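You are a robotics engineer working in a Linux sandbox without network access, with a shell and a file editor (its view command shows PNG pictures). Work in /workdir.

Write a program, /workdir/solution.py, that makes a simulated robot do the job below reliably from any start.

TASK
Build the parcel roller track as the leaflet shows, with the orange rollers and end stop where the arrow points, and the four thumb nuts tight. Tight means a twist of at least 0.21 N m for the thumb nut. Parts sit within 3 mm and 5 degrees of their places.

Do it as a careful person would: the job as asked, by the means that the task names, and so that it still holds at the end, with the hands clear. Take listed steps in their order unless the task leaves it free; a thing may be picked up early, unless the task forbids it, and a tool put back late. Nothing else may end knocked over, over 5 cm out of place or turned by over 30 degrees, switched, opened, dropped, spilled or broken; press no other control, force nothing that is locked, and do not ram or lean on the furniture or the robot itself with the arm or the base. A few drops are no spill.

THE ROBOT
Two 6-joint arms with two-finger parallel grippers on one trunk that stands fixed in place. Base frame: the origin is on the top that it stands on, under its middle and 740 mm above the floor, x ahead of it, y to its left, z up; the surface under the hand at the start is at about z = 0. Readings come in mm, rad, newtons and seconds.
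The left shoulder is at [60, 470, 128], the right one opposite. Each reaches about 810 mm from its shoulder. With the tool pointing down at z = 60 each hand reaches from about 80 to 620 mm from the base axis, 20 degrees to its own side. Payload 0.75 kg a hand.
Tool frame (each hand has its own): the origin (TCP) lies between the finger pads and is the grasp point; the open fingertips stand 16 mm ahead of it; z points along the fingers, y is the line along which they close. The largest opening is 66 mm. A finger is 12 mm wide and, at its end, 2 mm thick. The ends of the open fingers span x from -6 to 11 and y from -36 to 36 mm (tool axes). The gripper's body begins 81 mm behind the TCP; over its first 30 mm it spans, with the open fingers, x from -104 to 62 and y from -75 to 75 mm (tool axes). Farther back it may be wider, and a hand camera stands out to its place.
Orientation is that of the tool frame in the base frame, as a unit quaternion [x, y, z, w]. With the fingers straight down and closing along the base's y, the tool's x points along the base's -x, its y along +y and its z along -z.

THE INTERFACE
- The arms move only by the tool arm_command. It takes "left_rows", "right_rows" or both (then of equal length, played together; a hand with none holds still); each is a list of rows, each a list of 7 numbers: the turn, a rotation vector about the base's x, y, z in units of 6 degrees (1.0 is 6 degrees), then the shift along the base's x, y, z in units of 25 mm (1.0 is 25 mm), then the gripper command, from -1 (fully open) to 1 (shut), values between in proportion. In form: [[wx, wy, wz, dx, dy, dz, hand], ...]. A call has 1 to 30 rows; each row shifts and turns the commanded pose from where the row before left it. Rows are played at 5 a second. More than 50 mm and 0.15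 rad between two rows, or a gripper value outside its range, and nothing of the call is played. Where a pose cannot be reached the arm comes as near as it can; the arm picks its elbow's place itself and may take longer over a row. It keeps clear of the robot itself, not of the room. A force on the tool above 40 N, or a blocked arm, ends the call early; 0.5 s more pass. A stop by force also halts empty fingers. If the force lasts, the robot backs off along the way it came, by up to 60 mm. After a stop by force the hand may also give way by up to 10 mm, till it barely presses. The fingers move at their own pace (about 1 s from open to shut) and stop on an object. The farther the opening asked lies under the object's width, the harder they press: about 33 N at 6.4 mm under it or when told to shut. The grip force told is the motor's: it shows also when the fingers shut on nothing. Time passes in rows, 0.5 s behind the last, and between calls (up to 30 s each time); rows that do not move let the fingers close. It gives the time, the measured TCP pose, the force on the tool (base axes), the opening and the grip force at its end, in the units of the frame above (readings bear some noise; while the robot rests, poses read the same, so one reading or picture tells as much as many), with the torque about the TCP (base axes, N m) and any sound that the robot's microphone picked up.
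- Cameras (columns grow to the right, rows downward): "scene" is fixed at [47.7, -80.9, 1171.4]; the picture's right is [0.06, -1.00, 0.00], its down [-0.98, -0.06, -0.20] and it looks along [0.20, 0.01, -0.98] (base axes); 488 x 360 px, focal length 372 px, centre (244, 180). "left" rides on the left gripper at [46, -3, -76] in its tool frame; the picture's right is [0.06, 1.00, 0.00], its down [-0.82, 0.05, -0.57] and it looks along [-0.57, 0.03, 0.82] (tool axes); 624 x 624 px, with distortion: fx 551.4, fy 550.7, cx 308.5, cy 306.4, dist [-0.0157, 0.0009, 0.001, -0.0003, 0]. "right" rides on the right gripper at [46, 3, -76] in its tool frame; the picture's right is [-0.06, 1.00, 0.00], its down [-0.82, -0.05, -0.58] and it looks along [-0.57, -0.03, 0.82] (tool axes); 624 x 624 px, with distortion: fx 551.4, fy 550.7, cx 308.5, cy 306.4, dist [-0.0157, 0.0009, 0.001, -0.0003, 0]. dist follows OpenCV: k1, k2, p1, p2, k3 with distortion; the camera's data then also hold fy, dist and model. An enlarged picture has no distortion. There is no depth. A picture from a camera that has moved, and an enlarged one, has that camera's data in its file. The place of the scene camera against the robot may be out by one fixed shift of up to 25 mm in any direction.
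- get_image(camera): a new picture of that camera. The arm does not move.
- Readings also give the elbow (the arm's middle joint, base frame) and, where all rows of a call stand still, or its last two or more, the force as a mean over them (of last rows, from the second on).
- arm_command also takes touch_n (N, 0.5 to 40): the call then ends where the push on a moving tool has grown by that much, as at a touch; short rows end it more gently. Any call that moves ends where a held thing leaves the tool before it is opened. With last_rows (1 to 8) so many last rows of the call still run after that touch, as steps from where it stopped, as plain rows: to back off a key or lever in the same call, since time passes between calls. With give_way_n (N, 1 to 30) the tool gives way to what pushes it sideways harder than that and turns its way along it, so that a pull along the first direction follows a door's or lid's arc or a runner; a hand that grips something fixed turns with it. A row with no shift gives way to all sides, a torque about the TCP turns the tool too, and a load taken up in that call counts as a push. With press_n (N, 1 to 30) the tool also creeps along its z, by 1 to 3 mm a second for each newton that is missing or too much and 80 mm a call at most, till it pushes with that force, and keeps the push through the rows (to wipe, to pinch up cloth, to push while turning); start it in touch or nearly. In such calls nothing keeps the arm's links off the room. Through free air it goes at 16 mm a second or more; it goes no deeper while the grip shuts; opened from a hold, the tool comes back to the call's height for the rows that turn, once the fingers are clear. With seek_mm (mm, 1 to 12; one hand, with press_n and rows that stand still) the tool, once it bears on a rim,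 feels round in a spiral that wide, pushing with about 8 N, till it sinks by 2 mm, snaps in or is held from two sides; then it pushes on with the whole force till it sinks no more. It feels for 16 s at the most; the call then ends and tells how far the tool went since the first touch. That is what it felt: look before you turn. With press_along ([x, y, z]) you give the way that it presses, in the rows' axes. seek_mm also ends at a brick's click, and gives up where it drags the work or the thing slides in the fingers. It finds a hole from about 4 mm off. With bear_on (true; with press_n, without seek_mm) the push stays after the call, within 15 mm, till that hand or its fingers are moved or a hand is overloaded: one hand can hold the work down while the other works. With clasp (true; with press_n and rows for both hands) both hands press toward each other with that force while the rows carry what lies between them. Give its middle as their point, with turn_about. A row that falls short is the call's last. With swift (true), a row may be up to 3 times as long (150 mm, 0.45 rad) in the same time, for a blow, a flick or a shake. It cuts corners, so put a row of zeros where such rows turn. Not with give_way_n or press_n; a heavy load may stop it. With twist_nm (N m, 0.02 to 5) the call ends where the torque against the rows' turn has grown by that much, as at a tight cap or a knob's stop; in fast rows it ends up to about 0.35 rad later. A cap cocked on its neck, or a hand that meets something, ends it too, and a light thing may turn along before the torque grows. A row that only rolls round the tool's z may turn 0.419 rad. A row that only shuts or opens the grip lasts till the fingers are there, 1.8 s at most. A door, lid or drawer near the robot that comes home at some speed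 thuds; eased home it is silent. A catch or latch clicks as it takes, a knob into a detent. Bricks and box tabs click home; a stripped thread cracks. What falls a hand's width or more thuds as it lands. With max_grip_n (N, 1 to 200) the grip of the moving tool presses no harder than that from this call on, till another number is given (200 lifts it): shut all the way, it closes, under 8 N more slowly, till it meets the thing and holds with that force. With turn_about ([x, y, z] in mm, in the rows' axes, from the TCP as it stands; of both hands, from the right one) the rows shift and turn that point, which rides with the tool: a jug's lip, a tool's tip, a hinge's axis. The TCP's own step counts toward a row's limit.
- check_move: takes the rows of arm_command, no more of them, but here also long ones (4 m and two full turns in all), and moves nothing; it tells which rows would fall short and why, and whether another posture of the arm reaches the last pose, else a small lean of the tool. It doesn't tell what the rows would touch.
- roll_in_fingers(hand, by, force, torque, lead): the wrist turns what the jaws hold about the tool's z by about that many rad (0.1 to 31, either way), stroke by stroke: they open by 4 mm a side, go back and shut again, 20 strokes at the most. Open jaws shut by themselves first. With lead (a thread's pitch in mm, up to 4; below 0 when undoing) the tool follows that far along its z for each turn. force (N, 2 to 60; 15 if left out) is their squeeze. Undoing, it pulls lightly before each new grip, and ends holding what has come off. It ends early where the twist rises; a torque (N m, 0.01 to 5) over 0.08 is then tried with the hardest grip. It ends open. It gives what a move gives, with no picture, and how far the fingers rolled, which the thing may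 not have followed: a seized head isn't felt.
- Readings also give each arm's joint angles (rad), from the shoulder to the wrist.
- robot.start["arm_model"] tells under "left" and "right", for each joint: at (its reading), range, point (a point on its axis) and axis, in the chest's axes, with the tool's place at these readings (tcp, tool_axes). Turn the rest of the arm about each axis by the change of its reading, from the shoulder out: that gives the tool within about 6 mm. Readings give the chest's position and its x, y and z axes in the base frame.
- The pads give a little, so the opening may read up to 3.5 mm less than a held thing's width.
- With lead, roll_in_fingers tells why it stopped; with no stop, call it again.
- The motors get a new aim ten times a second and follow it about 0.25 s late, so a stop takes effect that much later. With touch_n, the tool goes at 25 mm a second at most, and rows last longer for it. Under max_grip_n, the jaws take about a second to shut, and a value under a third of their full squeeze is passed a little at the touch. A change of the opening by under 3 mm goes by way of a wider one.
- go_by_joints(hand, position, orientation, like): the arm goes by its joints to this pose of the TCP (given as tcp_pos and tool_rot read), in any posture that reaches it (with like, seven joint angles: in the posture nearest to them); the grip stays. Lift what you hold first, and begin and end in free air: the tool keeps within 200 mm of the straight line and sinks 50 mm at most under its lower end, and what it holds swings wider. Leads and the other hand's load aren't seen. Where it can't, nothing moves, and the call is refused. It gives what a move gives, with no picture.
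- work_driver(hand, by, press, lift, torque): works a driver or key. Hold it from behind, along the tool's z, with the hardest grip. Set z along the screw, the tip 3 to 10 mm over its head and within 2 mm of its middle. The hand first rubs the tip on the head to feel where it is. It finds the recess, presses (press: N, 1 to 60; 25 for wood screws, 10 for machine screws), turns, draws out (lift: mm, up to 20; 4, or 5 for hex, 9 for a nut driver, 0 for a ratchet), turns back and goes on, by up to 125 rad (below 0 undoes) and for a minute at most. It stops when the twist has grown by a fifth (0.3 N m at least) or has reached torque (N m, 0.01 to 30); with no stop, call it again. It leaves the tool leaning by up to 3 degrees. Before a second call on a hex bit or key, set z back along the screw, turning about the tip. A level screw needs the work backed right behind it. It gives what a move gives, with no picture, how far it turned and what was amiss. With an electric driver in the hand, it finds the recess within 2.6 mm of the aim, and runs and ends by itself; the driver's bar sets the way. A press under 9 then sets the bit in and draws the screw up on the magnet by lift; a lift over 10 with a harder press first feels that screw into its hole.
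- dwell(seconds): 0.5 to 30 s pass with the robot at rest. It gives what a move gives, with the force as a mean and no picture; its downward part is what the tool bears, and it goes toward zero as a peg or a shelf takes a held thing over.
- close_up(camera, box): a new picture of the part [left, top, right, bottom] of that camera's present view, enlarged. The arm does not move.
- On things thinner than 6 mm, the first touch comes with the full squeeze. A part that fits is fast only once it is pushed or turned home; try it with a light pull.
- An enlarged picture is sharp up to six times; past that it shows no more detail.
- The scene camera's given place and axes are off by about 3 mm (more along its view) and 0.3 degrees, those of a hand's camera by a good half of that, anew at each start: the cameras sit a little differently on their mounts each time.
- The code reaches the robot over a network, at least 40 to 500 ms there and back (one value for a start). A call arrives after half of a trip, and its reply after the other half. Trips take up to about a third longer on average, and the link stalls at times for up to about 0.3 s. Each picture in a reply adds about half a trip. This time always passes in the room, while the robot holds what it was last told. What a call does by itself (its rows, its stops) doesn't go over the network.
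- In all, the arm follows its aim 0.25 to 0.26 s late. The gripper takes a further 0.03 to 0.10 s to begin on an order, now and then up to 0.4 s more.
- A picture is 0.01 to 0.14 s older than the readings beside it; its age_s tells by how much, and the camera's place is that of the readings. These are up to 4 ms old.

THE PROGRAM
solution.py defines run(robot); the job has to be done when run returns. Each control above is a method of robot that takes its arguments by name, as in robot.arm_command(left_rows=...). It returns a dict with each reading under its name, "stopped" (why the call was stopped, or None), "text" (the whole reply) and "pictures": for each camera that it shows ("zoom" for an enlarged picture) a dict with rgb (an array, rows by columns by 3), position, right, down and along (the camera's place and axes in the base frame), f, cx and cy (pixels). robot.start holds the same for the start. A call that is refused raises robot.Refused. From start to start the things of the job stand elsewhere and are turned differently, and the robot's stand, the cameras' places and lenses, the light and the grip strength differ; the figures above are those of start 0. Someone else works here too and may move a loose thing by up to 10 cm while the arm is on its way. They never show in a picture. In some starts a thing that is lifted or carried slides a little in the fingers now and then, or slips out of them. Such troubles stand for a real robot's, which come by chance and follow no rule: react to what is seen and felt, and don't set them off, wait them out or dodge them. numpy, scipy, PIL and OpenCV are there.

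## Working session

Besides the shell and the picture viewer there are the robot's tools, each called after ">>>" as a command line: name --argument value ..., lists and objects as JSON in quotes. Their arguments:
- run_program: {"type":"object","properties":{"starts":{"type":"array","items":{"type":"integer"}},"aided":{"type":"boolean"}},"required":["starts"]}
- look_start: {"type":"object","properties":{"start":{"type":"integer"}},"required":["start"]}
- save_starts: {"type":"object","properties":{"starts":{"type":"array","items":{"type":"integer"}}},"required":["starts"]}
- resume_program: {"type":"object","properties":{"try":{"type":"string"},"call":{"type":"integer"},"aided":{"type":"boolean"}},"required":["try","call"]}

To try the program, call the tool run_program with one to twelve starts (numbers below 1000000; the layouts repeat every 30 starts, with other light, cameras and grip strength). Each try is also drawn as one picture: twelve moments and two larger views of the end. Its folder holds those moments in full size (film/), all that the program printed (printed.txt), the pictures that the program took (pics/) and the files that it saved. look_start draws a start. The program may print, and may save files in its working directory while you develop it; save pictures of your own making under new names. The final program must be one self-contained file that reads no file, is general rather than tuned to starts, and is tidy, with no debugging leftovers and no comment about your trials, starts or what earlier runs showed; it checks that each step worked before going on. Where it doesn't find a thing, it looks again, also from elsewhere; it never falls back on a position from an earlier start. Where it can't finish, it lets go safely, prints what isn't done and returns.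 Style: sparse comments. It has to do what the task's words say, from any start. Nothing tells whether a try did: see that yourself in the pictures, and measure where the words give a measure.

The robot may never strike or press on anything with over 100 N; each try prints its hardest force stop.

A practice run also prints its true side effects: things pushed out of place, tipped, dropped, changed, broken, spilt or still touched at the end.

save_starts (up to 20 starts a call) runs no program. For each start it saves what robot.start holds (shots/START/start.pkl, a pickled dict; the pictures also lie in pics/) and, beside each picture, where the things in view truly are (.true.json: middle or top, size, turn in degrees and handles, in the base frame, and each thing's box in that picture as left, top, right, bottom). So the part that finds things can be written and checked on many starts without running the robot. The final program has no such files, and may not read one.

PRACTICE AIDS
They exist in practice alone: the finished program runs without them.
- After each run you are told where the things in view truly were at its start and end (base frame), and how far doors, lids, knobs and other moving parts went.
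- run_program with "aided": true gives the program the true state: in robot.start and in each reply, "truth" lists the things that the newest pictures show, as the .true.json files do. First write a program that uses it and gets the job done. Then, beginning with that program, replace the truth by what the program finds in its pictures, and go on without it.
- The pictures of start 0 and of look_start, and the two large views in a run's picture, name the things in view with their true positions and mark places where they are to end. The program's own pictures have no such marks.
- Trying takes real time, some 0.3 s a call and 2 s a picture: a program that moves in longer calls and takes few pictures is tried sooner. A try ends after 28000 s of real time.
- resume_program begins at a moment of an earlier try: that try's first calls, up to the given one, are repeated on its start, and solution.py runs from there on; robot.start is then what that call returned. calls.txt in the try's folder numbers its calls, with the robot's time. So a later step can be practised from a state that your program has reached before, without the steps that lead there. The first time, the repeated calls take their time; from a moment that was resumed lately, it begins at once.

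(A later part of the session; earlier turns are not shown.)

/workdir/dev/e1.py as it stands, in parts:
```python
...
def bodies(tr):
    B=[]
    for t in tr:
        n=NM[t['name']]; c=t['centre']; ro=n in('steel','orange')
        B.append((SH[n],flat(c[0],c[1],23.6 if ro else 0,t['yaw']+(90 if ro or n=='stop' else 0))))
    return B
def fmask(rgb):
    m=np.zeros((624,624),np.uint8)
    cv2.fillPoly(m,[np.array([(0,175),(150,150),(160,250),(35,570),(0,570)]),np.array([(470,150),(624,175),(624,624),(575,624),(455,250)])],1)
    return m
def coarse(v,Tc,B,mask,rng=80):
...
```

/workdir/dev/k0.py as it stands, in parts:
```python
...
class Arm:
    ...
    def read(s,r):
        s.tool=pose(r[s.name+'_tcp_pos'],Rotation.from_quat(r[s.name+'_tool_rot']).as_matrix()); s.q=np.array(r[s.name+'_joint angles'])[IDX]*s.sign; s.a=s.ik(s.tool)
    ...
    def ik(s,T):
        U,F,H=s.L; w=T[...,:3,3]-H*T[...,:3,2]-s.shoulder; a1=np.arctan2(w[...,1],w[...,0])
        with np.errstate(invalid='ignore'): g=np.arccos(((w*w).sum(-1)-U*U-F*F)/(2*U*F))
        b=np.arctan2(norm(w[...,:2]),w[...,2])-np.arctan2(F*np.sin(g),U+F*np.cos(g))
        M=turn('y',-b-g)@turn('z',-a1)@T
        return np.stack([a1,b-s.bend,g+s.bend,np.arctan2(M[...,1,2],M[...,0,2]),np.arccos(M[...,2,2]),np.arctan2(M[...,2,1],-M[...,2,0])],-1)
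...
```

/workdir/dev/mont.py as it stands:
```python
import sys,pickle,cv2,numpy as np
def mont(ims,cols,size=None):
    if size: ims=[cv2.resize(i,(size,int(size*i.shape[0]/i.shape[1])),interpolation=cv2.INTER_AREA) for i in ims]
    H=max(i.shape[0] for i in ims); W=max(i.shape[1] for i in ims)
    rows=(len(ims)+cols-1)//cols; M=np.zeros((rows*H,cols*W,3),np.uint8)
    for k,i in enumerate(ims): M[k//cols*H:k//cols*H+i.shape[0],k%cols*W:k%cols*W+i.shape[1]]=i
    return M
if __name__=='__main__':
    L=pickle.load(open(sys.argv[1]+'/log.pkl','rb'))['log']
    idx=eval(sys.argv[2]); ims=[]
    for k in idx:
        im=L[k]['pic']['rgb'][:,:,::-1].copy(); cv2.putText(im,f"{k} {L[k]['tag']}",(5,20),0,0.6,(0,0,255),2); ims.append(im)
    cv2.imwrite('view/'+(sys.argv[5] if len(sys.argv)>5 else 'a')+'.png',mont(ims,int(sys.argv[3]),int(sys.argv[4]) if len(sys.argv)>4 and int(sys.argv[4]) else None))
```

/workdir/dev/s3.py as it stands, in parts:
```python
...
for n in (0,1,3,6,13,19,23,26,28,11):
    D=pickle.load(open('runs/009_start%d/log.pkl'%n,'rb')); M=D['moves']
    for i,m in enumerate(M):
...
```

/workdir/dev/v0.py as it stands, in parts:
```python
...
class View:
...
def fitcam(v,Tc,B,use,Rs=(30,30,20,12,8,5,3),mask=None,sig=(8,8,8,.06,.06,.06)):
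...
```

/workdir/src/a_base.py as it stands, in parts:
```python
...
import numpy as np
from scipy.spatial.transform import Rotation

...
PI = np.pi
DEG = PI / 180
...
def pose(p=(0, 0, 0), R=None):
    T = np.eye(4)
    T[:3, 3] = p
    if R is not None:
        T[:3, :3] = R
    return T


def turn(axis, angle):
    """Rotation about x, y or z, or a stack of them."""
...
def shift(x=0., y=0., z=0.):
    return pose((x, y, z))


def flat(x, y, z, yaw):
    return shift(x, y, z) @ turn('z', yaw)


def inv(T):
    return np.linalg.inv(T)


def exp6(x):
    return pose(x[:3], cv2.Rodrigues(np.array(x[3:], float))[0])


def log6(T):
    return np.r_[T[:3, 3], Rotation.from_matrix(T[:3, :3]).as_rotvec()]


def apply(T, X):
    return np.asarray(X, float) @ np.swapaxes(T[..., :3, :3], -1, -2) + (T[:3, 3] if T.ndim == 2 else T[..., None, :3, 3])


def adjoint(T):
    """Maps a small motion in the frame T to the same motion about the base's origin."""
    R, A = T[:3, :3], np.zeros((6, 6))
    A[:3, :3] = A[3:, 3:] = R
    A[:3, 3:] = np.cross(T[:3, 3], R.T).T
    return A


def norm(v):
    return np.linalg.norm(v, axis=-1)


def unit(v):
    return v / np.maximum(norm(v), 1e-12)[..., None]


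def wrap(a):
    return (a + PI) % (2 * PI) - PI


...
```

```bash
cd /workdir; cat > dev/s4.py <<'E'
import sys; sys.path.insert(0,'dev')
import e1, v0
from k0 import *
np.set_printoptions(precision=1,suppress=True,linewidth=220)
D=pickle.load(open('runs/006_start0/log.pkl','rb')); L=D['log']; S0=pickle.load(open('shots/0/start.pkl','rb')); B=e1.bodies(pickle.load(open('runs/009_start0/log.pkl','rb'))['start']['truth']); mask=e1.fmask(0)
A=Arm('left',S0); C=None; out=[]
for l in L[:48]:
    v=v0.View(l['pic'])
    if C is None: T,S,d,ok=v0.fitcam(v,e1.coarse(v,v.T,B,mask),B,range(len(B)),mask=mask,Rs=(25,18,12,8,5,3))
    else: T=v.T@C
    T,S,d,ok=v0.fitcam(v,T,B,range(len(B)),mask=mask,Rs=(5,3,3)); 
    A.read(l['read'])
    if C is None: M=inv(A.tool)@v.T; M2=inv(A.tool)@T; T0=A.tool; a0=A.a
    C=inv(v.T)@T; tt=T@inv(M2); u=A.ik(pose(*l['cmd']['left']))
    sc=np.array([1,1,1,1e3,1e3,1e3])
    print('%.2f'%(ok&(abs(d)<1)).mean(),(u-a0)*1e3,'true',(A.ik(tt)-a0)*1e3,'read-true',(A.a-A.ik(tt))*1e3,'cam-true',log6(inv(tt)@v.T@inv(M))*sc,'tool-true',log6(inv(tt)@A.tool)*sc)
E
python3 dev/s4.py | cut -c1-230
```

```text
0.88 [-5.3  2.2  1.1 14.3 -9.8 -3.8] true [-0.  0. -0. -0.  0. -0.] read-true [ 0. -0.  0.  0.  0.  0.] cam-true [ 0.  0.  0. -0.  0.  0.] tool-true [ 0.  0.  0. -0.  0. -0.]
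0.88 [-2.8  3.8 -0.8 14.3 -9.6 -1.3] true [ 1.8  0.   0.1  0.1 -0.3  3.8] read-true [ 0.   0.4 -0.  -0.  -0.3  0.9] cam-true [ 0.1  0.3 -0.   0.1  0.6 -0.3] tool-true [-0.1  0.   0.1  0.1  0.1  0.8]
0.90 [-0.3  5.4 -2.6 14.3 -9.3  1.2] true [ 4.8  3.  -0.1  0.  -0.3  6.5] read-true [-0.5 -0.3  0.  -0.5 -0.3  0.8] cam-true [ 0.2 -0.  -0.1  0.4  0.6 -0.1] tool-true [-0.2 -0.2 -0.1  0.1 -0.8  1.2]
0.89 [ 2.2  7.  -4.5 14.3 -9.   3.7] true [ 5.   3.2 -0.6 -0.1 -0.3  6.6] read-true [-0.3  0.1 -0.3 -0.4 -0.2 -1.8] cam-true [ 0.3 -0.1 -0.   0.3  0.6 -0.1] tool-true [-0.2 -0.1 -0.   0.2 -0.5 -1.6]
0.89 [ 4.7  8.7 -6.4 14.3 -8.8  6.2] true [ 7.9  4.1 -1.  -0.1 -0.3  9.4] read-true [ 0.2 -0.7  1.4 -0.4 -1.5 -1.2] cam-true [-0.   0.1  0.   0.4  0.8 -0.1] tool-true [ 0.1 -0.   0.2 -0.  -0.8 -1.4]
0.89 [ 7.2 10.3 -8.4 14.3 -8.5  8.7] true [10.9  4.8 -1.6 -0.3 -0.3 12.4] read-true [ 0.  -0.4  0.1 -0.1 -0.6 -1.4] cam-true [-0.   0.1 -0.2 -0.1  0.8 -0.3] tool-true [-0.1  0.  -0.1 -0.3 -0.8 -1.5]
0.89 [  9.7  12.  -10.3  14.3  -8.2  11.1] true [13.3  5.3 -1.9 -0.3 -0.5 14.9] read-true [-0.1 -0.7  1.  -0.1 -1.  -1.6] cam-true [ 0.2 -0.1 -0.2  0.5  0.9 -0.4] tool-true [ 0.  -0.1  0.1 -0.3 -0.7 -1.5]
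0.89 [ 12.1  13.6 -12.2  14.3  -7.9  13.6] true [14.1  8.7 -3.8 -0.2 -0.4 15.8] read-true [ 0.4 -0.2  0.2 -0.7 -0.6 -1.2] cam-true [-0.1  0.1 -0.1  0.2  0.5 -0.1] tool-true [-0.   0.   0.   0.3 -0.8 -1.6]
0.89 [  9.7  12.  -10.3  14.3  -8.2  11.1] true [14.3  8.9 -4.4 -0.4 -0.4 16. ] read-true [ 0.3  0.1 -0.  -0.5 -0.2 -1.2] cam-true [-0.2  0.2 -0.1  0.2  0.6 -0.1] tool-true [-0.1  0.   0.   0.4 -0.3 -1.6]
0.89 [ 7.2 10.3 -8.4 14.3 -8.5  8.7] true [14.3  8.9 -4.8 -0.3 -0.3 16. ] read-true [ 0.1  0.3 -0.2 -0.6  0.2 -1.4] cam-true [-0.1  0.1 -0.1  0.3  0.6 -0.2] tool-true [-0.1 -0.   0.   0.6 -0.1 -1.6]
0.88 [ 4.7  8.7 -6.4 14.3 -8.8  6.2] true [14.3  9.  -4.9 -0.4 -0.3 15.9] read-true [ 0.1  0.2 -0.  -0.5  0.2 -1.3] cam-true [-0.2  0.1 -0.1  0.3  0.6 -0.2] tool-true [-0.  -0.1  0.1  0.6  0.  -1.5]
0.88 [ 2.2  7.  -4.5 14.3 -9.   3.7] true [10.5  9.1 -5.  -0.4 -0.2 11.7] read-true [-0.1  0.1  0.1 -0.6 -0.  -1.1] cam-true [ 0.1  0.  -0.1  0.6  1.1 -0.3] tool-true [-0.1 -0.1  0.1  0.5 -0.2 -1.1]
0.89 [-0.3  5.4 -2.6 14.3 -9.3  1.2] true [10.4  9.1 -4.8 -0.4 -0.3 11.7] read-true [ 0.   0.1 -0.1 -0.6  0.  -1.1] cam-true [ 0.2 -0.   0.   0.6  1.1 -0.4] tool-true [-0.1 -0.1  0.   0.5 -0.2 -1.2]
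0.89 [-2.8  3.8 -0.8 14.3 -9.6 -1.3] true [ 7.6  9.  -4.6 -0.5 -0.2  8.2] read-true [ 0.5  0.2  0.  -0.5 -0.4  0. ] cam-true [ 0.1 -0.2 -0.1  0.3  0.9  0.3] tool-true [-0.   0.1  0.1  0.3 -0.4 -0.6]
0.89 [-5.3  2.2  1.1 14.3 -9.8 -3.8] true [ 4.7  9.1 -4.5 -0.4 -0.1  5.9] read-true [ 0.2 -0.1  0.2 -0.6 -0.6 -0.9] cam-true [-0.3  0.  -0.3  0.4  0.7 -0.1] tool-true [-0.1 -0.   0.   0.2 -0.7 -1.1]
0.89 [ -7.8   0.5   3.   14.3 -10.1  -6.3] true [ 2.8  8.9 -4.3 -0.4  0.1  3.9] read-true [ 0.2 -0.6  0.4 -0.6 -0.6 -0.9] cam-true [-0.1  0.3  0.   0.3  0.6 -0.1] tool-true [-0.  -0.1 -0.1  0.1 -1.  -1.1]
0.89 [-10.3  -1.1   4.8  14.3 -10.3  -8.9] true [-0.5  8.8 -3.1 -0.7  0.3  1. ] read-true [ 0.2  1.3 -1.2 -0.9 -0.3 -1.1] cam-true [ 0.1  0.1  0.1  0.4  0.3 -0.3] tool-true [-0.4  0.1  0.1  0.7 -0.6 -1.4]
0.90 [-12.9  -2.7   6.7  14.3 -10.5 -11.4] true [-3.1  8.4 -0.3 -0.5  0.2 -1.8] read-true [ 1.1 -0.1 -0.3 -1.6 -0.3  0. ] cam-true [ 0.   0.3 -0.4  0.3  0.7  0. ] tool-true [-0.1  0.1 -0.1  1.1 -1.4 -1.2]
0.89 [-15.4  -4.2   8.5  14.3 -10.8 -13.9] true [-3.2  8.2  0.2 -0.5  0.4 -1.8] read-true [ 1.1 -0.3 -0.2 -1.6 -0.5 -0.1] cam-true [ 0.   0.3 -0.3  0.3  0.7 -0. ] tool-true [-0.1  0.1 -0.2  0.9 -1.7 -1.3]
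0.90 [-18.   -5.8  10.3  14.3 -11.  -16.5] true [-7.1  7.9  1.7 -0.6  0.5 -5.6] read-true [-0.2  0.5 -0.6 -0.2  0.1 -1.5] cam-true [ 0.1  0.   0.1  0.1  0.3 -0.1] tool-true [-0.2 -0.  -0.   0.2 -0.1 -1.4]
0.90 [-15.4  -4.2   8.5  14.3 -10.8 -13.9] true [-7.1  7.6  4.3 -0.7  0.4 -5.6] read-true [ 0.  -0.1 -0.2 -0.6 -0.  -1.3] cam-true [-0.1 -0.   0.2  0.   0.4 -0.1] tool-true [-0.1 -0.1 -0.1  0.4 -0.6 -1.4]
0.90 [-12.9  -2.7   6.7  14.3 -10.5 -11.4] true [-7.1  7.3  4.8 -0.8  0.3 -5.5] read-true [ 0.1 -0.1 -0.3 -0.6 -0.  -1.2] cam-true [-0.1 -0.   0.2 -0.   0.4 -0.2] tool-true [-0.1 -0.  -0.1  0.3 -0.6 -1.4]
0.90 [-10.3  -1.1   4.8  14.3 -10.3  -8.9] true [-5.8  7.1  4.6 -0.8  0.4 -3.7] read-true [-0.1  0.1 -0.1 -0.5 -0.1  0.8] cam-true [-0.1 -0.1  0.2 -0.   0.4 -0.2] tool-true [-0.1 -0.1 -0.   0.3 -0.3  0.9]
0.90 [ -7.8   0.5   3.   14.3 -10.1  -6.3] true [-4.5  7.   4.4 -0.9  0.3 -2.4] read-true [ 0.6 -1.3  1.6 -1.7 -2.3  1.7] cam-true [ 0.1  0.  -0.1 -0.2  0.7 -0.3] tool-true [-0.1 -0.1  0.   0.5 -2.7  0.9]
0.91 [ -6.4  -2.3   6.2  14.3 -10.5  -4.9] true [-1.7  6.8  4.5 -1.   0.   0.3] read-true [ 0.5 -0.7 -0.1 -1.6 -0.9  1.7] cam-true [ 0.  -0.  -0.2 -0.2  0.5 -0.1] tool-true [-0.2 -0.1 -0.3  0.6 -2.3  1. ]
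0.91 [ -4.9  -5.1   9.5  14.3 -10.9  -3.5] true [-0.2  6.5  4.8 -0.9 -0.   2. ] read-true [ 0.7 -0.4 -0.3 -1.7 -0.8  1.7] cam-true [ 0.  -0.  -0.1 -0.1  0.5 -0.2] tool-true [-0.2  0.  -0.2  0.7 -2.2  0.8]
0.90 [ -3.5  -7.9  12.7  14.3 -11.3  -2. ] true [ 1.2  6.3  5.3 -0.9 -0.2  3.2] read-true [ 1.3 -0.6  1.3 -1.7 -2.3  2.5] cam-true [ 0.1  0.2  0.1  0.1  0.6 -0.2] tool-true [-0.   0.2  0.2  0.7 -2.2  1. ]
0.90 [ -2.  -10.8  16.   14.3 -11.7  -0.6] true [ 4.   3.8  7.3 -0.8 -0.4  5.7] read-true [ 0.6  0.1  0.3 -1.8 -1.4 -0.7] cam-true [-0.2 -0.  -0.1  0.   0.8 -0.6] tool-true [-0.3  0.   0.1  1.  -1.8 -1.5]
0.91 [ -0.6 -13.6  19.2  14.3 -12.1   0.9] true [ 4.1  2.1 11.9 -0.9 -0.8  6.1] read-true [-0.   0.1  0.4 -0.2 -1.6  1. ] cam-true [ 0.   0.  -0.1  0.2  0.4 -0.4] tool-true [-0.2  0.1  0.2 -0.3 -1.   1. ]
0.91 [  0.9 -16.4  22.4  14.3 -12.5   2.4] true [ 4.3 -1.6 15.2 -0.9 -1.   6.3] read-true [-0.   0.1  0.1 -0.2 -0.6  1. ] cam-true [ 0.1  0.  -0.2 -0.1  0.7 -0.6] tool-true [-0.1  0.   0.1 -0.1 -0.4  1. ]
0.91 [  2.4 -19.2  25.6  14.3 -12.9   3.9] true [ 8.5 -6.2 19.3 -1.1 -1.2 10.1] read-true [ 0.7 -1.2  1.6 -1.4 -2.5 -0.5] cam-true [-0.1  0.1  0.1 -0.3  1.  -0.3] tool-true [-0.1  0.   0.1  0.1 -2.5 -1.4]
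0.91 [  3.9 -22.   28.8  14.3 -13.3   5.3] true [ 8.5 -8.6 25.5 -1.  -3.7 10.2] read-true [ 1.6  0.4 -1.5 -2.4  1.6  0.3] cam-true [ 0.1  0.2 -0.1  0.   0.9 -0.6] tool-true [-0.   0.1 -0.3  2.4 -0.8 -1.5]
0.91 [  2.4 -19.2  25.6  14.3 -12.9   3.9] true [ 8.5 -8.9 26.  -1.  -3.9 10.2] read-true [ 1.6 -0.  -1.1 -2.4  1.7  0.4] cam-true [ 0.1  0.2 -0.1 -0.   1.  -0.7] tool-true [ 0.1  0.  -0.3  2.4 -0.8 -1.4]
0.92 [  0.9 -16.4  22.4  14.3 -12.5   2.4] true [ 8.5 -9.2 26.1 -1.  -3.9 10.2] read-true [ 0.2 -0.7 -0.2 -0.   0.2 -1.2] cam-true [ 0.1  0.1 -0.1  0.   0.9 -0.6] tool-true [ 0.1  0.  -0.3 -0.3 -0.6 -1.4]
0.91 [ -0.6 -13.6  19.2  14.3 -12.1   0.9] true [ 8.4 -9.3 25.8 -1.  -3.9 10.1] read-true [ 0.3 -0.6 -0.2 -0.1  0.4 -1.2] cam-true [ 0.2  0.2 -0.   0.1  0.9 -0.6] tool-true [ 0.1  0.  -0.3 -0.1 -0.4 -1.4]
0.91 [ -2.  -10.8  16.   14.3 -11.7  -0.6] true [ 8.4 -9.3 25.3 -1.  -3.7  9.4] read-true [ 0.2 -0.4 -0.6 -0.   1.  -0.6] cam-true [ 0.1  0.1 -0.1  0.   0.8 -0.6] tool-true [ 0.1 -0.  -0.3  0.1  0.  -0.8]
0.90 [ -3.5  -7.9  12.7  14.3 -11.3  -2. ] true [ 2.9 -9.3 21.8 -0.9 -3.6  4.3] read-true [ 1.4 -0.9  0.8 -1.1 -0.9  0.4] cam-true [-0.   0.1 -0.   0.1  0.5 -0.2] tool-true [ 0.2  0.2 -0.1  0.4 -1.5 -1.2]
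0.90 [ -4.9  -5.1   9.5  14.3 -10.9  -3.5] true [ 2.8 -9.3 18.5 -0.9 -3.5  4.3] read-true [-0.2 -1.1  1.5 -0.2 -2.2 -1.4] cam-true [ 0.   0.3 -0.   0.1  0.2  0. ] tool-true [-0.  -0.1  0.1 -0.7 -1.6 -1.3]
0.90 [ -6.4  -2.3   6.2  14.3 -10.5  -4.9] true [ 1.8 -7.3 15.6 -0.8 -3.3  3. ] read-true [-0.1  0.   0.5 -0.3 -1.6 -1.1] cam-true [ 0.1  0.2 -0.1  0.5  0.5 -0.1] tool-true [-0.2  0.   0.2 -0.3 -1.1 -1. ]
0.90 [ -7.8   0.5   3.   14.3 -10.1  -6.3] true [ 2.  -3.6 10.5 -1.  -3.3  3.3] read-true [ 0.8 -0.1  0.2 -2.  -0.3 -0.2] cam-true [ 0.1  0.2 -0.   0.2  0.5  0.1] tool-true [-0.1 -0.1  0.   1.6 -1.2 -1.2]
0.89 [-9.2  3.4 -0.3 14.3 -9.6 -7.8] true [ 0.8 -2.1  8.  -0.9 -2.4  2. ] read-true [ 1.4  0.7 -0.6 -2.1 -0.2  0.6] cam-true [ 0.2  0.  -0.   0.3  0.6 -0.3] tool-true [-0.2  0.2  0.   1.7 -1.2 -1. ]
0.89 [-10.6   6.2  -3.6  14.3  -9.2  -9.2] true [-0.4  0.2  5.4 -0.9 -1.2  0.7] read-true [ 0.1  0.1  0.1 -0.1 -0.6 -0.8] cam-true [ 0.  -0.1  0.1  0.1  1.  -0.1] tool-true [-0.1  0.1  0.  -0.1 -0.5 -0.9]
0.89 [-12.1   9.1  -6.9  14.3  -8.7 -10.6] true [-0.8  5.4 -1.2 -0.9 -0.8  0.5] read-true [ 0.9  0.4  0.2 -2.1 -0.7 -0. ] cam-true [ 0.1 -0.1  0.   0.1  0.3 -0.2] tool-true [-0.2 -0.   0.2  1.8 -1.2 -1.2]
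0.88 [-13.5  11.9 -10.2  14.3  -8.2 -12. ] true [-1.9  7.5 -3.9 -1.   0.4 -0.8] read-true [ 1.2  0.7 -0.5 -2.  -0.9  0.4] cam-true [ 0.1 -0.1  0.2  0.2  0.9  0. ] tool-true [-0.3  0.2  0.1  1.4 -1.6 -1. ]
0.88 [-12.1   9.1  -6.9  14.3  -8.7 -10.6] true [-2.5  8.1 -4.5 -0.9  0.5 -1.2] read-true [-0.1  1.2 -0.6 -0.2 -0.9 -1.2] cam-true [ 0.1 -0.   0.1  0.2  0.7  0. ] tool-true [-0.4  0.1  0.2  0.  -0.3 -1.2]
0.89 [-10.6   6.2  -3.6  14.3  -9.2  -9.2] true [-2.5  8.2 -5.  -0.9  0.7 -1.2] read-true [ 0.9  1.  -0.3 -2.1 -1.3 -0.1] cam-true [ 0.1 -0.1  0.1  0.2  0.6  0.1] tool-true [-0.4  0.1  0.2  1.5 -1.6 -1.2]
0.89 [-9.2  3.4 -0.3 14.3 -9.6 -7.8] true [-2.5  8.2 -5.  -0.9  0.7 -1.1] read-true [ 0.9  1.  -0.2 -2.1 -1.4 -0.1] cam-true [ 0.1 -0.1  0.1  0.2  0.6  0. ] tool-true [-0.4  0.1  0.3  1.5 -1.6 -1.2]
0.89 [ -7.8   0.5   3.   14.3 -10.1  -6.3] true [-1.3  8.1 -4.8 -0.9  0.8  0.7] read-true [ 0.9  0.8 -0.  -2.  -1.4  2. ] cam-true [ 0.1 -0.   0.1  0.1  0.7  0.1] tool-true [-0.4  0.1  0.3  1.4 -1.6  0.9]
```

```bash
cd /workdir; python3 dev/mont.py runs/005_start0 "[22,23,24,25,26,27,10,11,13]" 3 560 a
```

```text
(no output)
```

View /workdir/view/a.png

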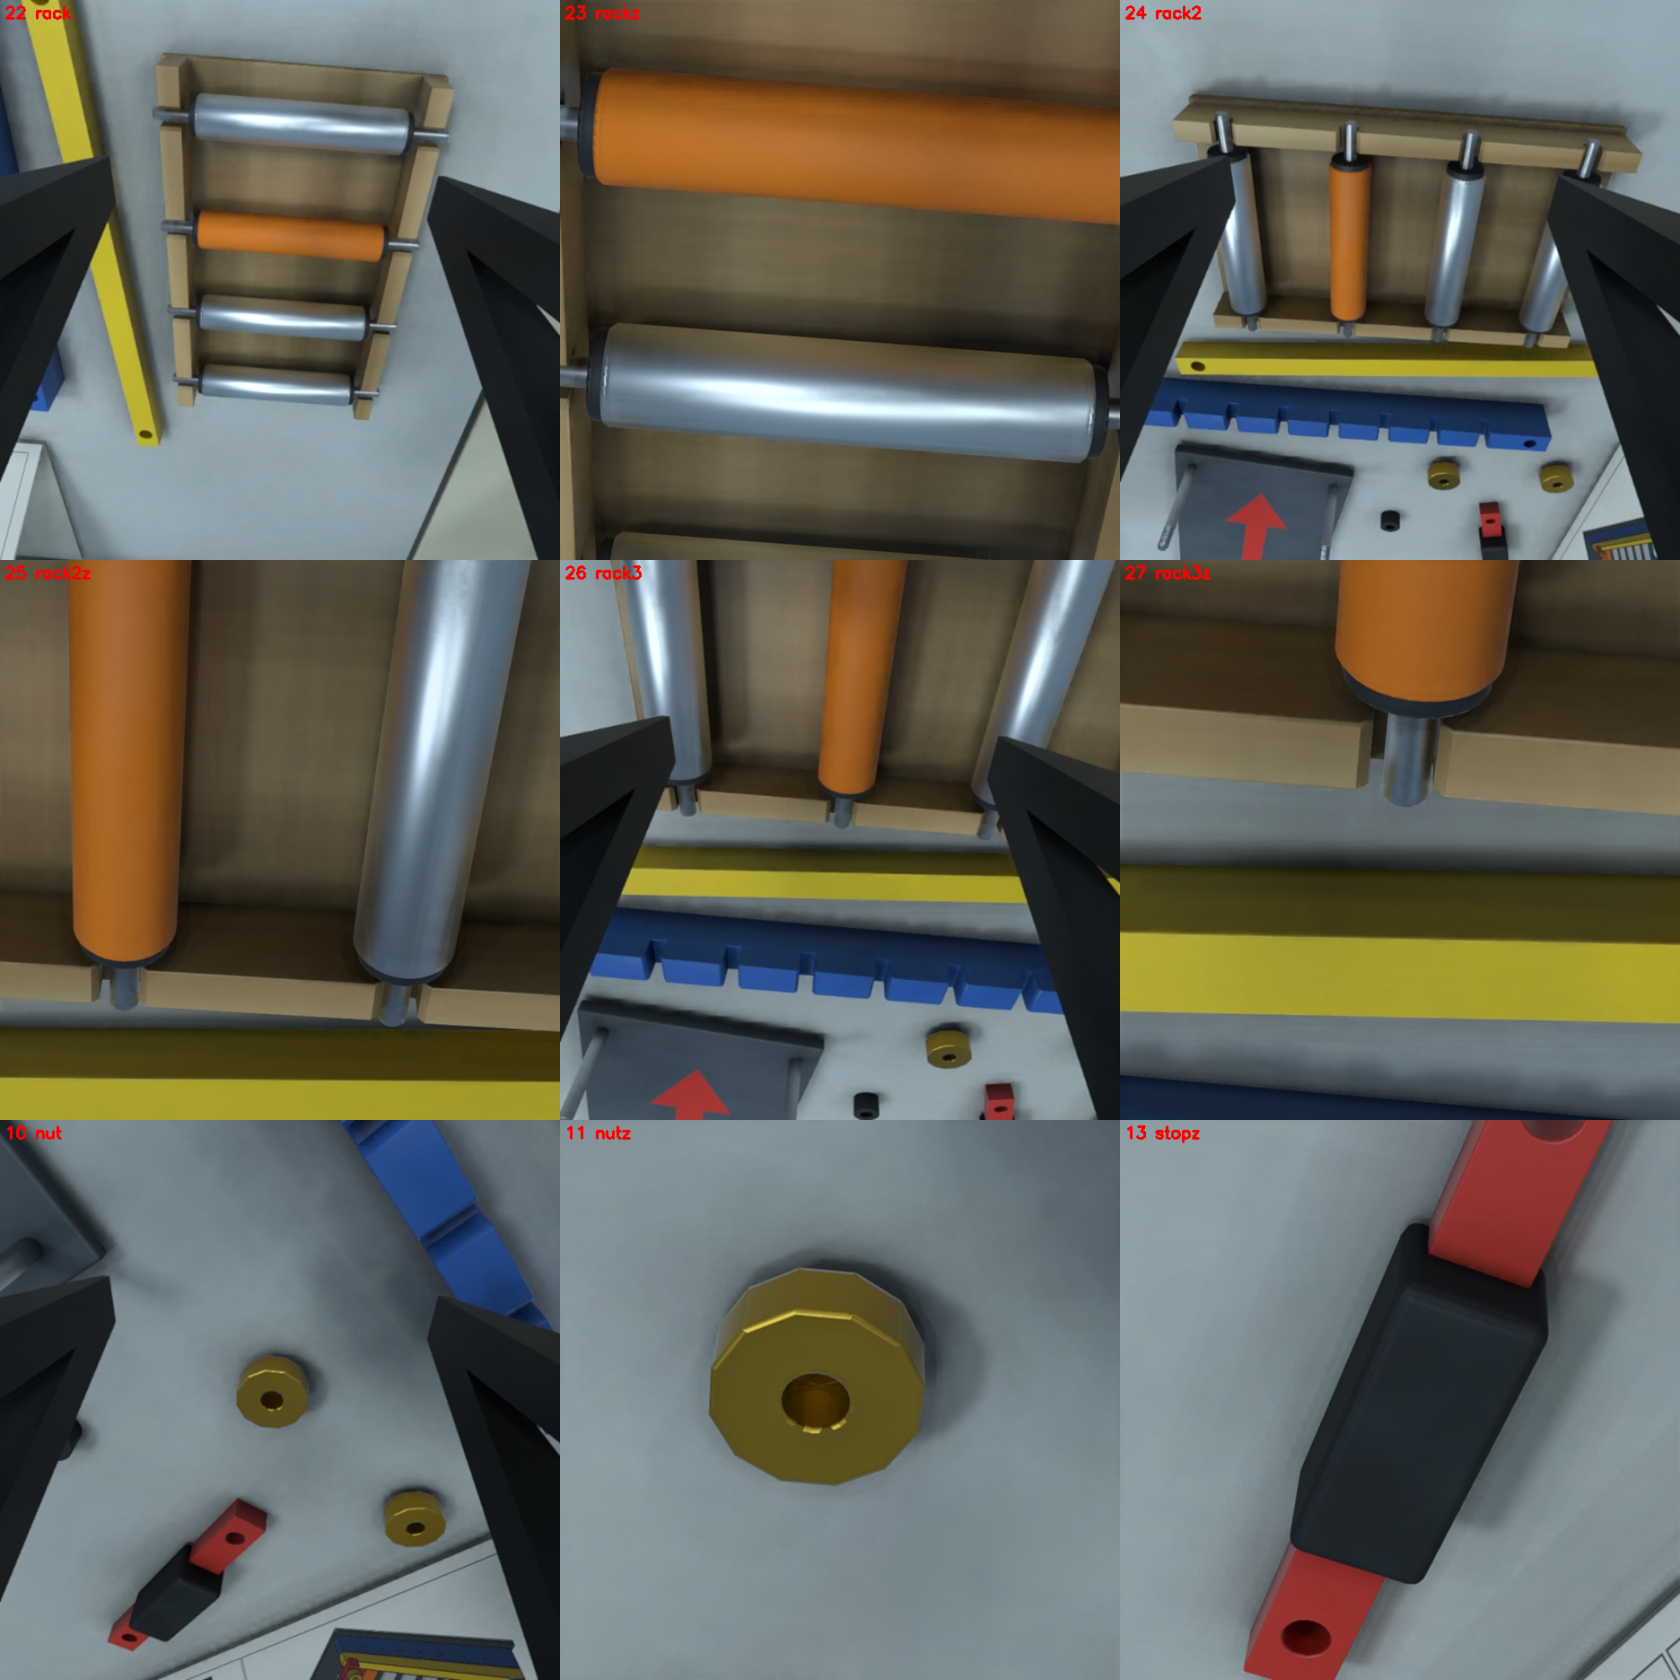

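```bash
cd /workdir; sed -i 's/^from scipy.spatial.transform import Rotation/from scipy.linalg import block_diag\nfrom scipy.optimize import linear_sum_assignment\nfrom scipy.spatial import ConvexHull\nfrom scipy.spatial.transform import Rotation/' src/a_base.py
cat > src/b_shapes.py <<'E'


# ---------------------------------------------------------------- the kit

TABLE, GREY, RED, BLUE, YELLOW, BLACK, STEEL, ORANGE, WOOD, BRASS, ROBOT, HOLE = range(12)
CORNER, ROD, DECAL = range(3)
STUD_X, STUD_Y, STUD_TOP = 142., 60., 78.
NOTCHES = 36. * np.arange(-3, 4)
RACK_HEIGHT = 23.6
AXES = {'x': np.eye(3)[[1, 2, 0]], 'y': np.array([[1., 0, 0], [0, 0, 1], [0, -1, 0]]), 'z': np.eye(3)}


def circle(r, centre=(0, 0), n=32):
    a = np.arange(n) * 2 * PI / n
    return r * np.c_[np.cos(a), np.sin(a)] + centre


def rect(x0, x1, y0, y1):
    return np.array([[x0, y0], [x1, y0], [x1, y1], [x0, y1]], float)


def prism(poly, lo, hi, axis='z'):
    return np.array([[*p, z] for p in poly for z in (lo, hi)]) @ AXES[axis]


class Shape:
    """Convex solids, which hide and block, and the edges that a camera sees."""

    def __init__(self):
        self.solids, self.edges, self.boxes = [], [], []

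    def solid(self, points, material):
        planes = np.unique(ConvexHull(points).equations.round(5), axis=0)
        self.solids.append((planes[:, :3], -planes[:, 3], material))
        self.boxes.append([np.min(points, 0), np.max(points, 0)])
        return self

    def edge(self, a, b, n1, n2, material, kind, radius=0.):
        self.edges.append(np.r_[a, b, n1, n2, material, kind, radius])

    def outline(self, poly, lo, hi, material, radius, axis='z', sides=True):
        M = AXES[axis]
        d = unit(np.roll(poly, -1, 0) - poly)
        n = np.c_[d[:, 1], -d[:, 0], 0 * d[:, 0]] @ M
        for i, (a, b) in enumerate(zip(poly, np.roll(poly, -1, 0))):
            for z, face in (lo, -M[2]), (hi, M[2]):
                self.edge(np.r_[a, z] @ M, np.r_[b, z] @ M, n[i], face, material, CORNER, radius)
            if sides and d[i - 1, 0] * d[i, 1] > d[i - 1, 1] * d[i, 0]:
                self.edge(np.r_[a, lo] @ M, np.r_[a, hi] @ M, n[i - 1], n[i], material, CORNER, radius)
        return self

    def box(self, x, y, height, material, radius):
        poly = rect(-x, x, -y, y)
        return self.solid(prism(poly, 0, height), material).outline(poly, 0, height, material, radius)

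    def rod(self, r, lo, hi, material, radius, centre=(0, 0), axis='z'):
        M = AXES[axis]
        self.solid(prism(circle(1.02 * r, centre, 12), lo, hi, axis), material)
        for a, b in (lo, hi), (hi, lo):
            self.edge(np.r_[centre, a] @ M, np.r_[centre, b] @ M, M[0], M[1], material, ROD, r)
        return self.outline(circle(r, centre), lo, hi, material, radius, axis, sides=False)

    def decal(self, poly, z, material, up=1):
        for a, b in zip(poly, np.roll(poly, -1, 0)):
            d = unit(b - a)
            self.edge(np.r_[a, z], np.r_[b, z], [0, 0, up], [d[1], -d[0], 0], material, DECAL)
        return self

    def holes(self, r, xs, top):
        for x in xs:
            self.decal(circle(r, (x, 0)), top, HOLE).decal(circle(r, (x, 0)), 0, HOLE, -1)
        return self

    def done(self):
        self.boxes = np.array(self.boxes)
        self.lo, self.hi = self.boxes[:, 0].min(0), self.boxes[:, 1].max(0)
        self.middle, self.size = (self.lo + self.hi) / 2, norm(self.hi - self.lo) / 2
        if self.edges:
            E = np.array(self.edges)
            length = norm(E[:, 3:6] - E[:, :3])
            n = np.maximum(1, length.round()).astype(int)
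            t = np.concatenate([(np.arange(k) + .5) / k for k in n])[:, None]
            self.E, self.step = np.repeat(E, n, 0), np.repeat(length / n, n)
            self.X = self.E[:, :3] * (1 - t) + self.E[:, 3:6] * t
            self.tangent = unit(self.E[:, 3:6] - self.E[:, :3])
            self.rank = np.arange(len(t)) * 0.6180339887 % 1
            self.skin = self.X[self.rank < self.step / 7]
        return self

    def contour(self, k, eye):
        """The edge points k seen from eye: place, outward direction, whether shown, whether an inner crease."""
        E, X = self.E[k], self.X[k]
        n1, n2, kind, r = E[:, 6:9], E[:, 9:12], E[:, 13:14], E[:, 14:]
        v = unit(eye - X)
        f1, f2 = (n1 * v).sum(1, keepdims=True), (n2 * v).sum(1, keepdims=True)
        crease = (kind == CORNER) & (f1 > 0) & (f2 > 0)
        out = unit(np.cross(self.tangent[k], v))
        side = (out * np.where(crease, n1 - n2, np.where(kind == DECAL, n2, n1 + n2))).sum(1, keepdims=True)
        out = np.where((side < 0) & (kind != ROD), -out, out)
        shown = (kind == ROD) | (f1 > .15 * (kind == DECAL)) | (kind == CORNER) & (f2 > 0)
        X = X - (kind == CORNER) * r * (n1 + n2) / (1 + (n1 * n2).sum(1, keepdims=True))
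        return X + r * np.where(crease, unit(n1 + n2), out), out, shown[:, 0], crease[:, 0]


def bed_shape():
    arrow = np.array([[-108.3, -10], [52.7, -10], [52.7, -29.7], [113.1, 0], [52.7, 29.7], [52.7, 10], [-108.3, 10]])
    s = Shape().box(160, 75, 10, GREY, .9).decal(arrow, 10.35, RED)
    s.solid(prism(arrow[[0, 1, 5, 6]], 1, 10.35), RED).solid(prism(arrow[2:5], 1, 10.35), RED)
    for centre in rect(-STUD_X, STUD_X, -STUD_Y, STUD_Y):
        s.rod(4, 6, STUD_TOP, STEEL, 3.2, centre)
    return s.done()


def rail_shape():
    w, c, floor = 3.5, 1.5, 19.7
    poly = [(-156, 0), (156, 0), (156, 30)]
    for x in NOTCHES[::-1]:
        poly += [(x + w + c, 30), (x + w, 30 - c), (x + w, floor), (x - w, floor), (x - w, 30 - c), (x - w - c, 30)]
    s = Shape().outline(np.array(poly + [(-156, 30)], float), -9, 9, BLUE, .55, 'y')
    s.solid(prism(rect(-156, 156, -9, 9), 0, floor), BLUE)
    for a, b in zip(np.r_[-156, NOTCHES + w], np.r_[NOTCHES - w, 156]):
        tooth = [(a, floor), (b, floor), (b, 30 - c), (b - c * (b < 156), 30), (a + c * (a > -156), 30), (a, 30 - c)]
        s.solid(prism(tooth, -9, 9, 'y'), BLUE)
    return s.holes(4.75, (-STUD_X, STUD_X), 30).done()


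def roller_shape(material):
    s = Shape().rod(10, -46.2, 46.2, material, .5, axis='x').rod(9, -49.1, 49.1, BLACK, .3, axis='x')
    return s.rod(3, -66, 66, STEEL, .4, axis='x').done()


def block(x0, x1, y0, y1, z0, z1, material=ROBOT, shape=None):
    return (shape or Shape()).solid(prism(rect(x0, x1, y0, y1), z0, z1), material)


SHAPES = {
    'bed': bed_shape(),
    'rail': rail_shape(),
    'steel': roller_shape(STEEL),
    'orange': roller_shape(ORANGE),
    'bar': Shape().box(156, 8, 16, YELLOW, .5).holes(4.75, (-STUD_X, STUD_X), 16).done(),
    'stop': Shape().box(74, 9, 12, RED, .5).box(30, 13, 24, BLACK, 3).holes(4.75, (-STUD_Y, STUD_Y), 12).done(),
    'spacer': Shape().rod(9.5, 0, 12, BLACK, .4).holes(4.65, [0], 12).done(),
    'nut': block(-7, 7, -7, 7, 0, 5, BRASS).rod(13.75, 4.7, 15, BRASS, .6).holes(4.3, [0], 15).done(),
}
COUNT = {'bed': 1, 'rail': 2, 'bar': 2, 'stop': 1, 'orange': 2, 'steel': 5, 'nut': 4, 'spacer': 2}
ROLLERS, ROUND = ('steel', 'orange'), ('spacer', 'nut')
RACK = block(-66, 66, -29, 29, 0, 6, WOOD)
RACK = block(52, 62, -29, 29, 0, 27, WOOD, block(-62, -52, -29, 29, 0, 27, WOOD, RACK)).done()
MAST = block(-33, 33, -33, 33, 0, 700, shape=block(-48, 48, -48, 48, 0, 50)).done()
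FOOT = Shape().solid(prism(circle(112, n=8), 0, 40), ROBOT).solid(prism(circle(62, n=8), 0, 175), ROBOT).done()

# A finger's cross-sections in the tool frame: z, x from, x to, inner y, outer y.
FINGER = np.array([[16, -3, 8, 0, 2], [-36, -22, 24, 3.8, 23.5], [-54, -29, 29, 5.3, 26.5], [-81, -21, 21, 7, 26.5]])
PALM = block(-30, 30, -77, 77, -125, -81, shape=block(-40, 40, -40, 40, -245, -125))
PALM = block(-128, -30, -26, 26, -142, -84, shape=block(30, 62, -12, 12, -92, -66, shape=PALM)).done()
LINK = block(-36, 36, -36, 36, 0, 300, shape=block(-60, 60, -50, 50, -55, 55)).done()


def finger_shape(side, grow=1.2):
    points = [[x, side * y, z + grow] for z, x0, x1, y0, y1 in FINGER
              for x in (x0 - grow, x1 + grow) for y in (y0 - grow / 2, y1 + grow)]
    return Shape().solid(np.array(points), ROBOT).done()


FINGERS = {side: finger_shape(side) for side in (-1, 1)}
E
cat > src/c_view.py <<'E'


# ---------------------------------------------------------------- pictures

# For each material, the ranges of log(red/green), log(blue/green) and brightness, with the table as white.
LOOK = np.float32([
    [-.12, .16, -.22, .12, .40, 1.5],
    [-.20, .08, -.08, .20, .22, .72],
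    [.60, 1.5, -.30, .20, .15, 1.1],
    [-.95, -.25, .35, 1.0, .08, .95],
    [.03, .36, -1.5, -.55, .20, 1.3],
    [-.20, .20, -.20, .20, .00, .36],
    [-.25, .30, -.45, .25, .22, 2.2],
    [.50, 1.1, -1.3, -.45, .20, 1.2],
    [.12, .42, -.58, -.22, .18, 1.1],
    [.15, .55, -1.5, -.55, .18, 1.3],
    [-.20, .20, -.20, .20, .00, .45],
    [-2., 2.0, -2.0, 2.0, .00, 2.0]])


def traits(colour):
    q = np.log(np.maximum(colour, 0) + np.float32(.04))
    return q[..., 0] - q[..., 1], q[..., 2] - q[..., 1], (colour[..., 0] + colour[..., 1] + colour[..., 2]) / 3


def likeness(seen, material, give=(.12, .12, .1)):
    B = LOOK[material]
    return np.exp(-.5 * sum((np.maximum(np.maximum(B[..., 2 * i] - t, t - B[..., 2 * i + 1]), 0) / give[i]) ** 2
                            for i, t in enumerate(seen)))


def cast(eye, rays, bodies):
    """Depth, material and body that each ray meets first."""
    depth = eye[2] / np.maximum(-rays[:, 2], 1e-6)
    material, who = np.zeros(len(rays), int), np.full(len(rays), -1)
    ahead = unit(rays)
    for i, (shape, T) in enumerate(bodies):
        c = apply(T, shape.middle) - eye
        k = np.flatnonzero(ahead @ c >= np.sqrt(c @ c - shape.size ** 2)) if norm(c) > shape.size else np.arange(len(rays))
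        o, d = (eye - T[:3, 3]) @ T[:3, :3], rays[k] @ T[:3, :3] + 1e-9
        t0, t1 = (shape.lo - o) / d, (shape.hi - o) / d
        inside = np.maximum(np.minimum(t0, t1).max(1), 0) < np.maximum(t0, t1).min(1)
        k, d = k[inside], d[inside]
        for normals, offsets, m in shape.solids if len(k) else ():
            slope = normals @ d.T + 1e-12
            t = (offsets - normals @ o)[:, None] / slope
            near, far = np.where(slope < 0, t, 0).max(0), np.where(slope > 0, t, 1e9).min(0)
            hit = (near > 0) & (near < far) & (near < depth[k])
            depth[k[hit]], material[k[hit]], who[k[hit]] = near[hit], m, i
    return depth, material, who


class View:
    def __init__(self, camera, picture):
        self.camera, self.rgb = camera, np.asarray(picture['rgb'], np.uint8)
        self.size = np.array(self.rgb.shape[1::-1])
        self.f = np.array([picture['f'], picture.get('fy') or picture['f']], float)
        self.c = np.array([picture['cx'], picture['cy']]) - .5
        self.k = np.zeros(5) if picture.get('dist') is None else np.array(picture['dist'], float)
        U, _, V = np.linalg.svd(np.c_[picture['right'], picture['down'], picture['along']])
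        self.given = pose(picture['position'], U @ V)

    def pixels(self, Xc):
        x = Xc[..., :2] / np.maximum(Xc[..., 2:], 1e-3)
        r2, p = np.minimum((x * x).sum(-1, keepdims=True), 4), self.k[[3, 2]]
        return (x * (1 + r2 * (self.k[0] + r2 * self.k[1]) + 2 * (x @ p)[..., None]) + r2 * p) * self.f + self.c

    def rays(self, u):
        x = np.c_[(u - self.c) / self.f, np.ones(len(u))]
        for _ in range(2):
            x[:, :2] += (u - self.pixels(x)) / self.f
        return x

    def within(self, u, margin=4):
        return ((u >= margin) & (u <= self.size - 1 - margin)).all(-1)

    def balance(self, Tc, bodies, white):
        """Scales the colours so that the table is white; gives the table's colour."""
        u = np.stack(np.meshgrid(*[np.linspace(3, n - 4, 36).astype(int) for n in self.size]), -1).reshape(-1, 2)
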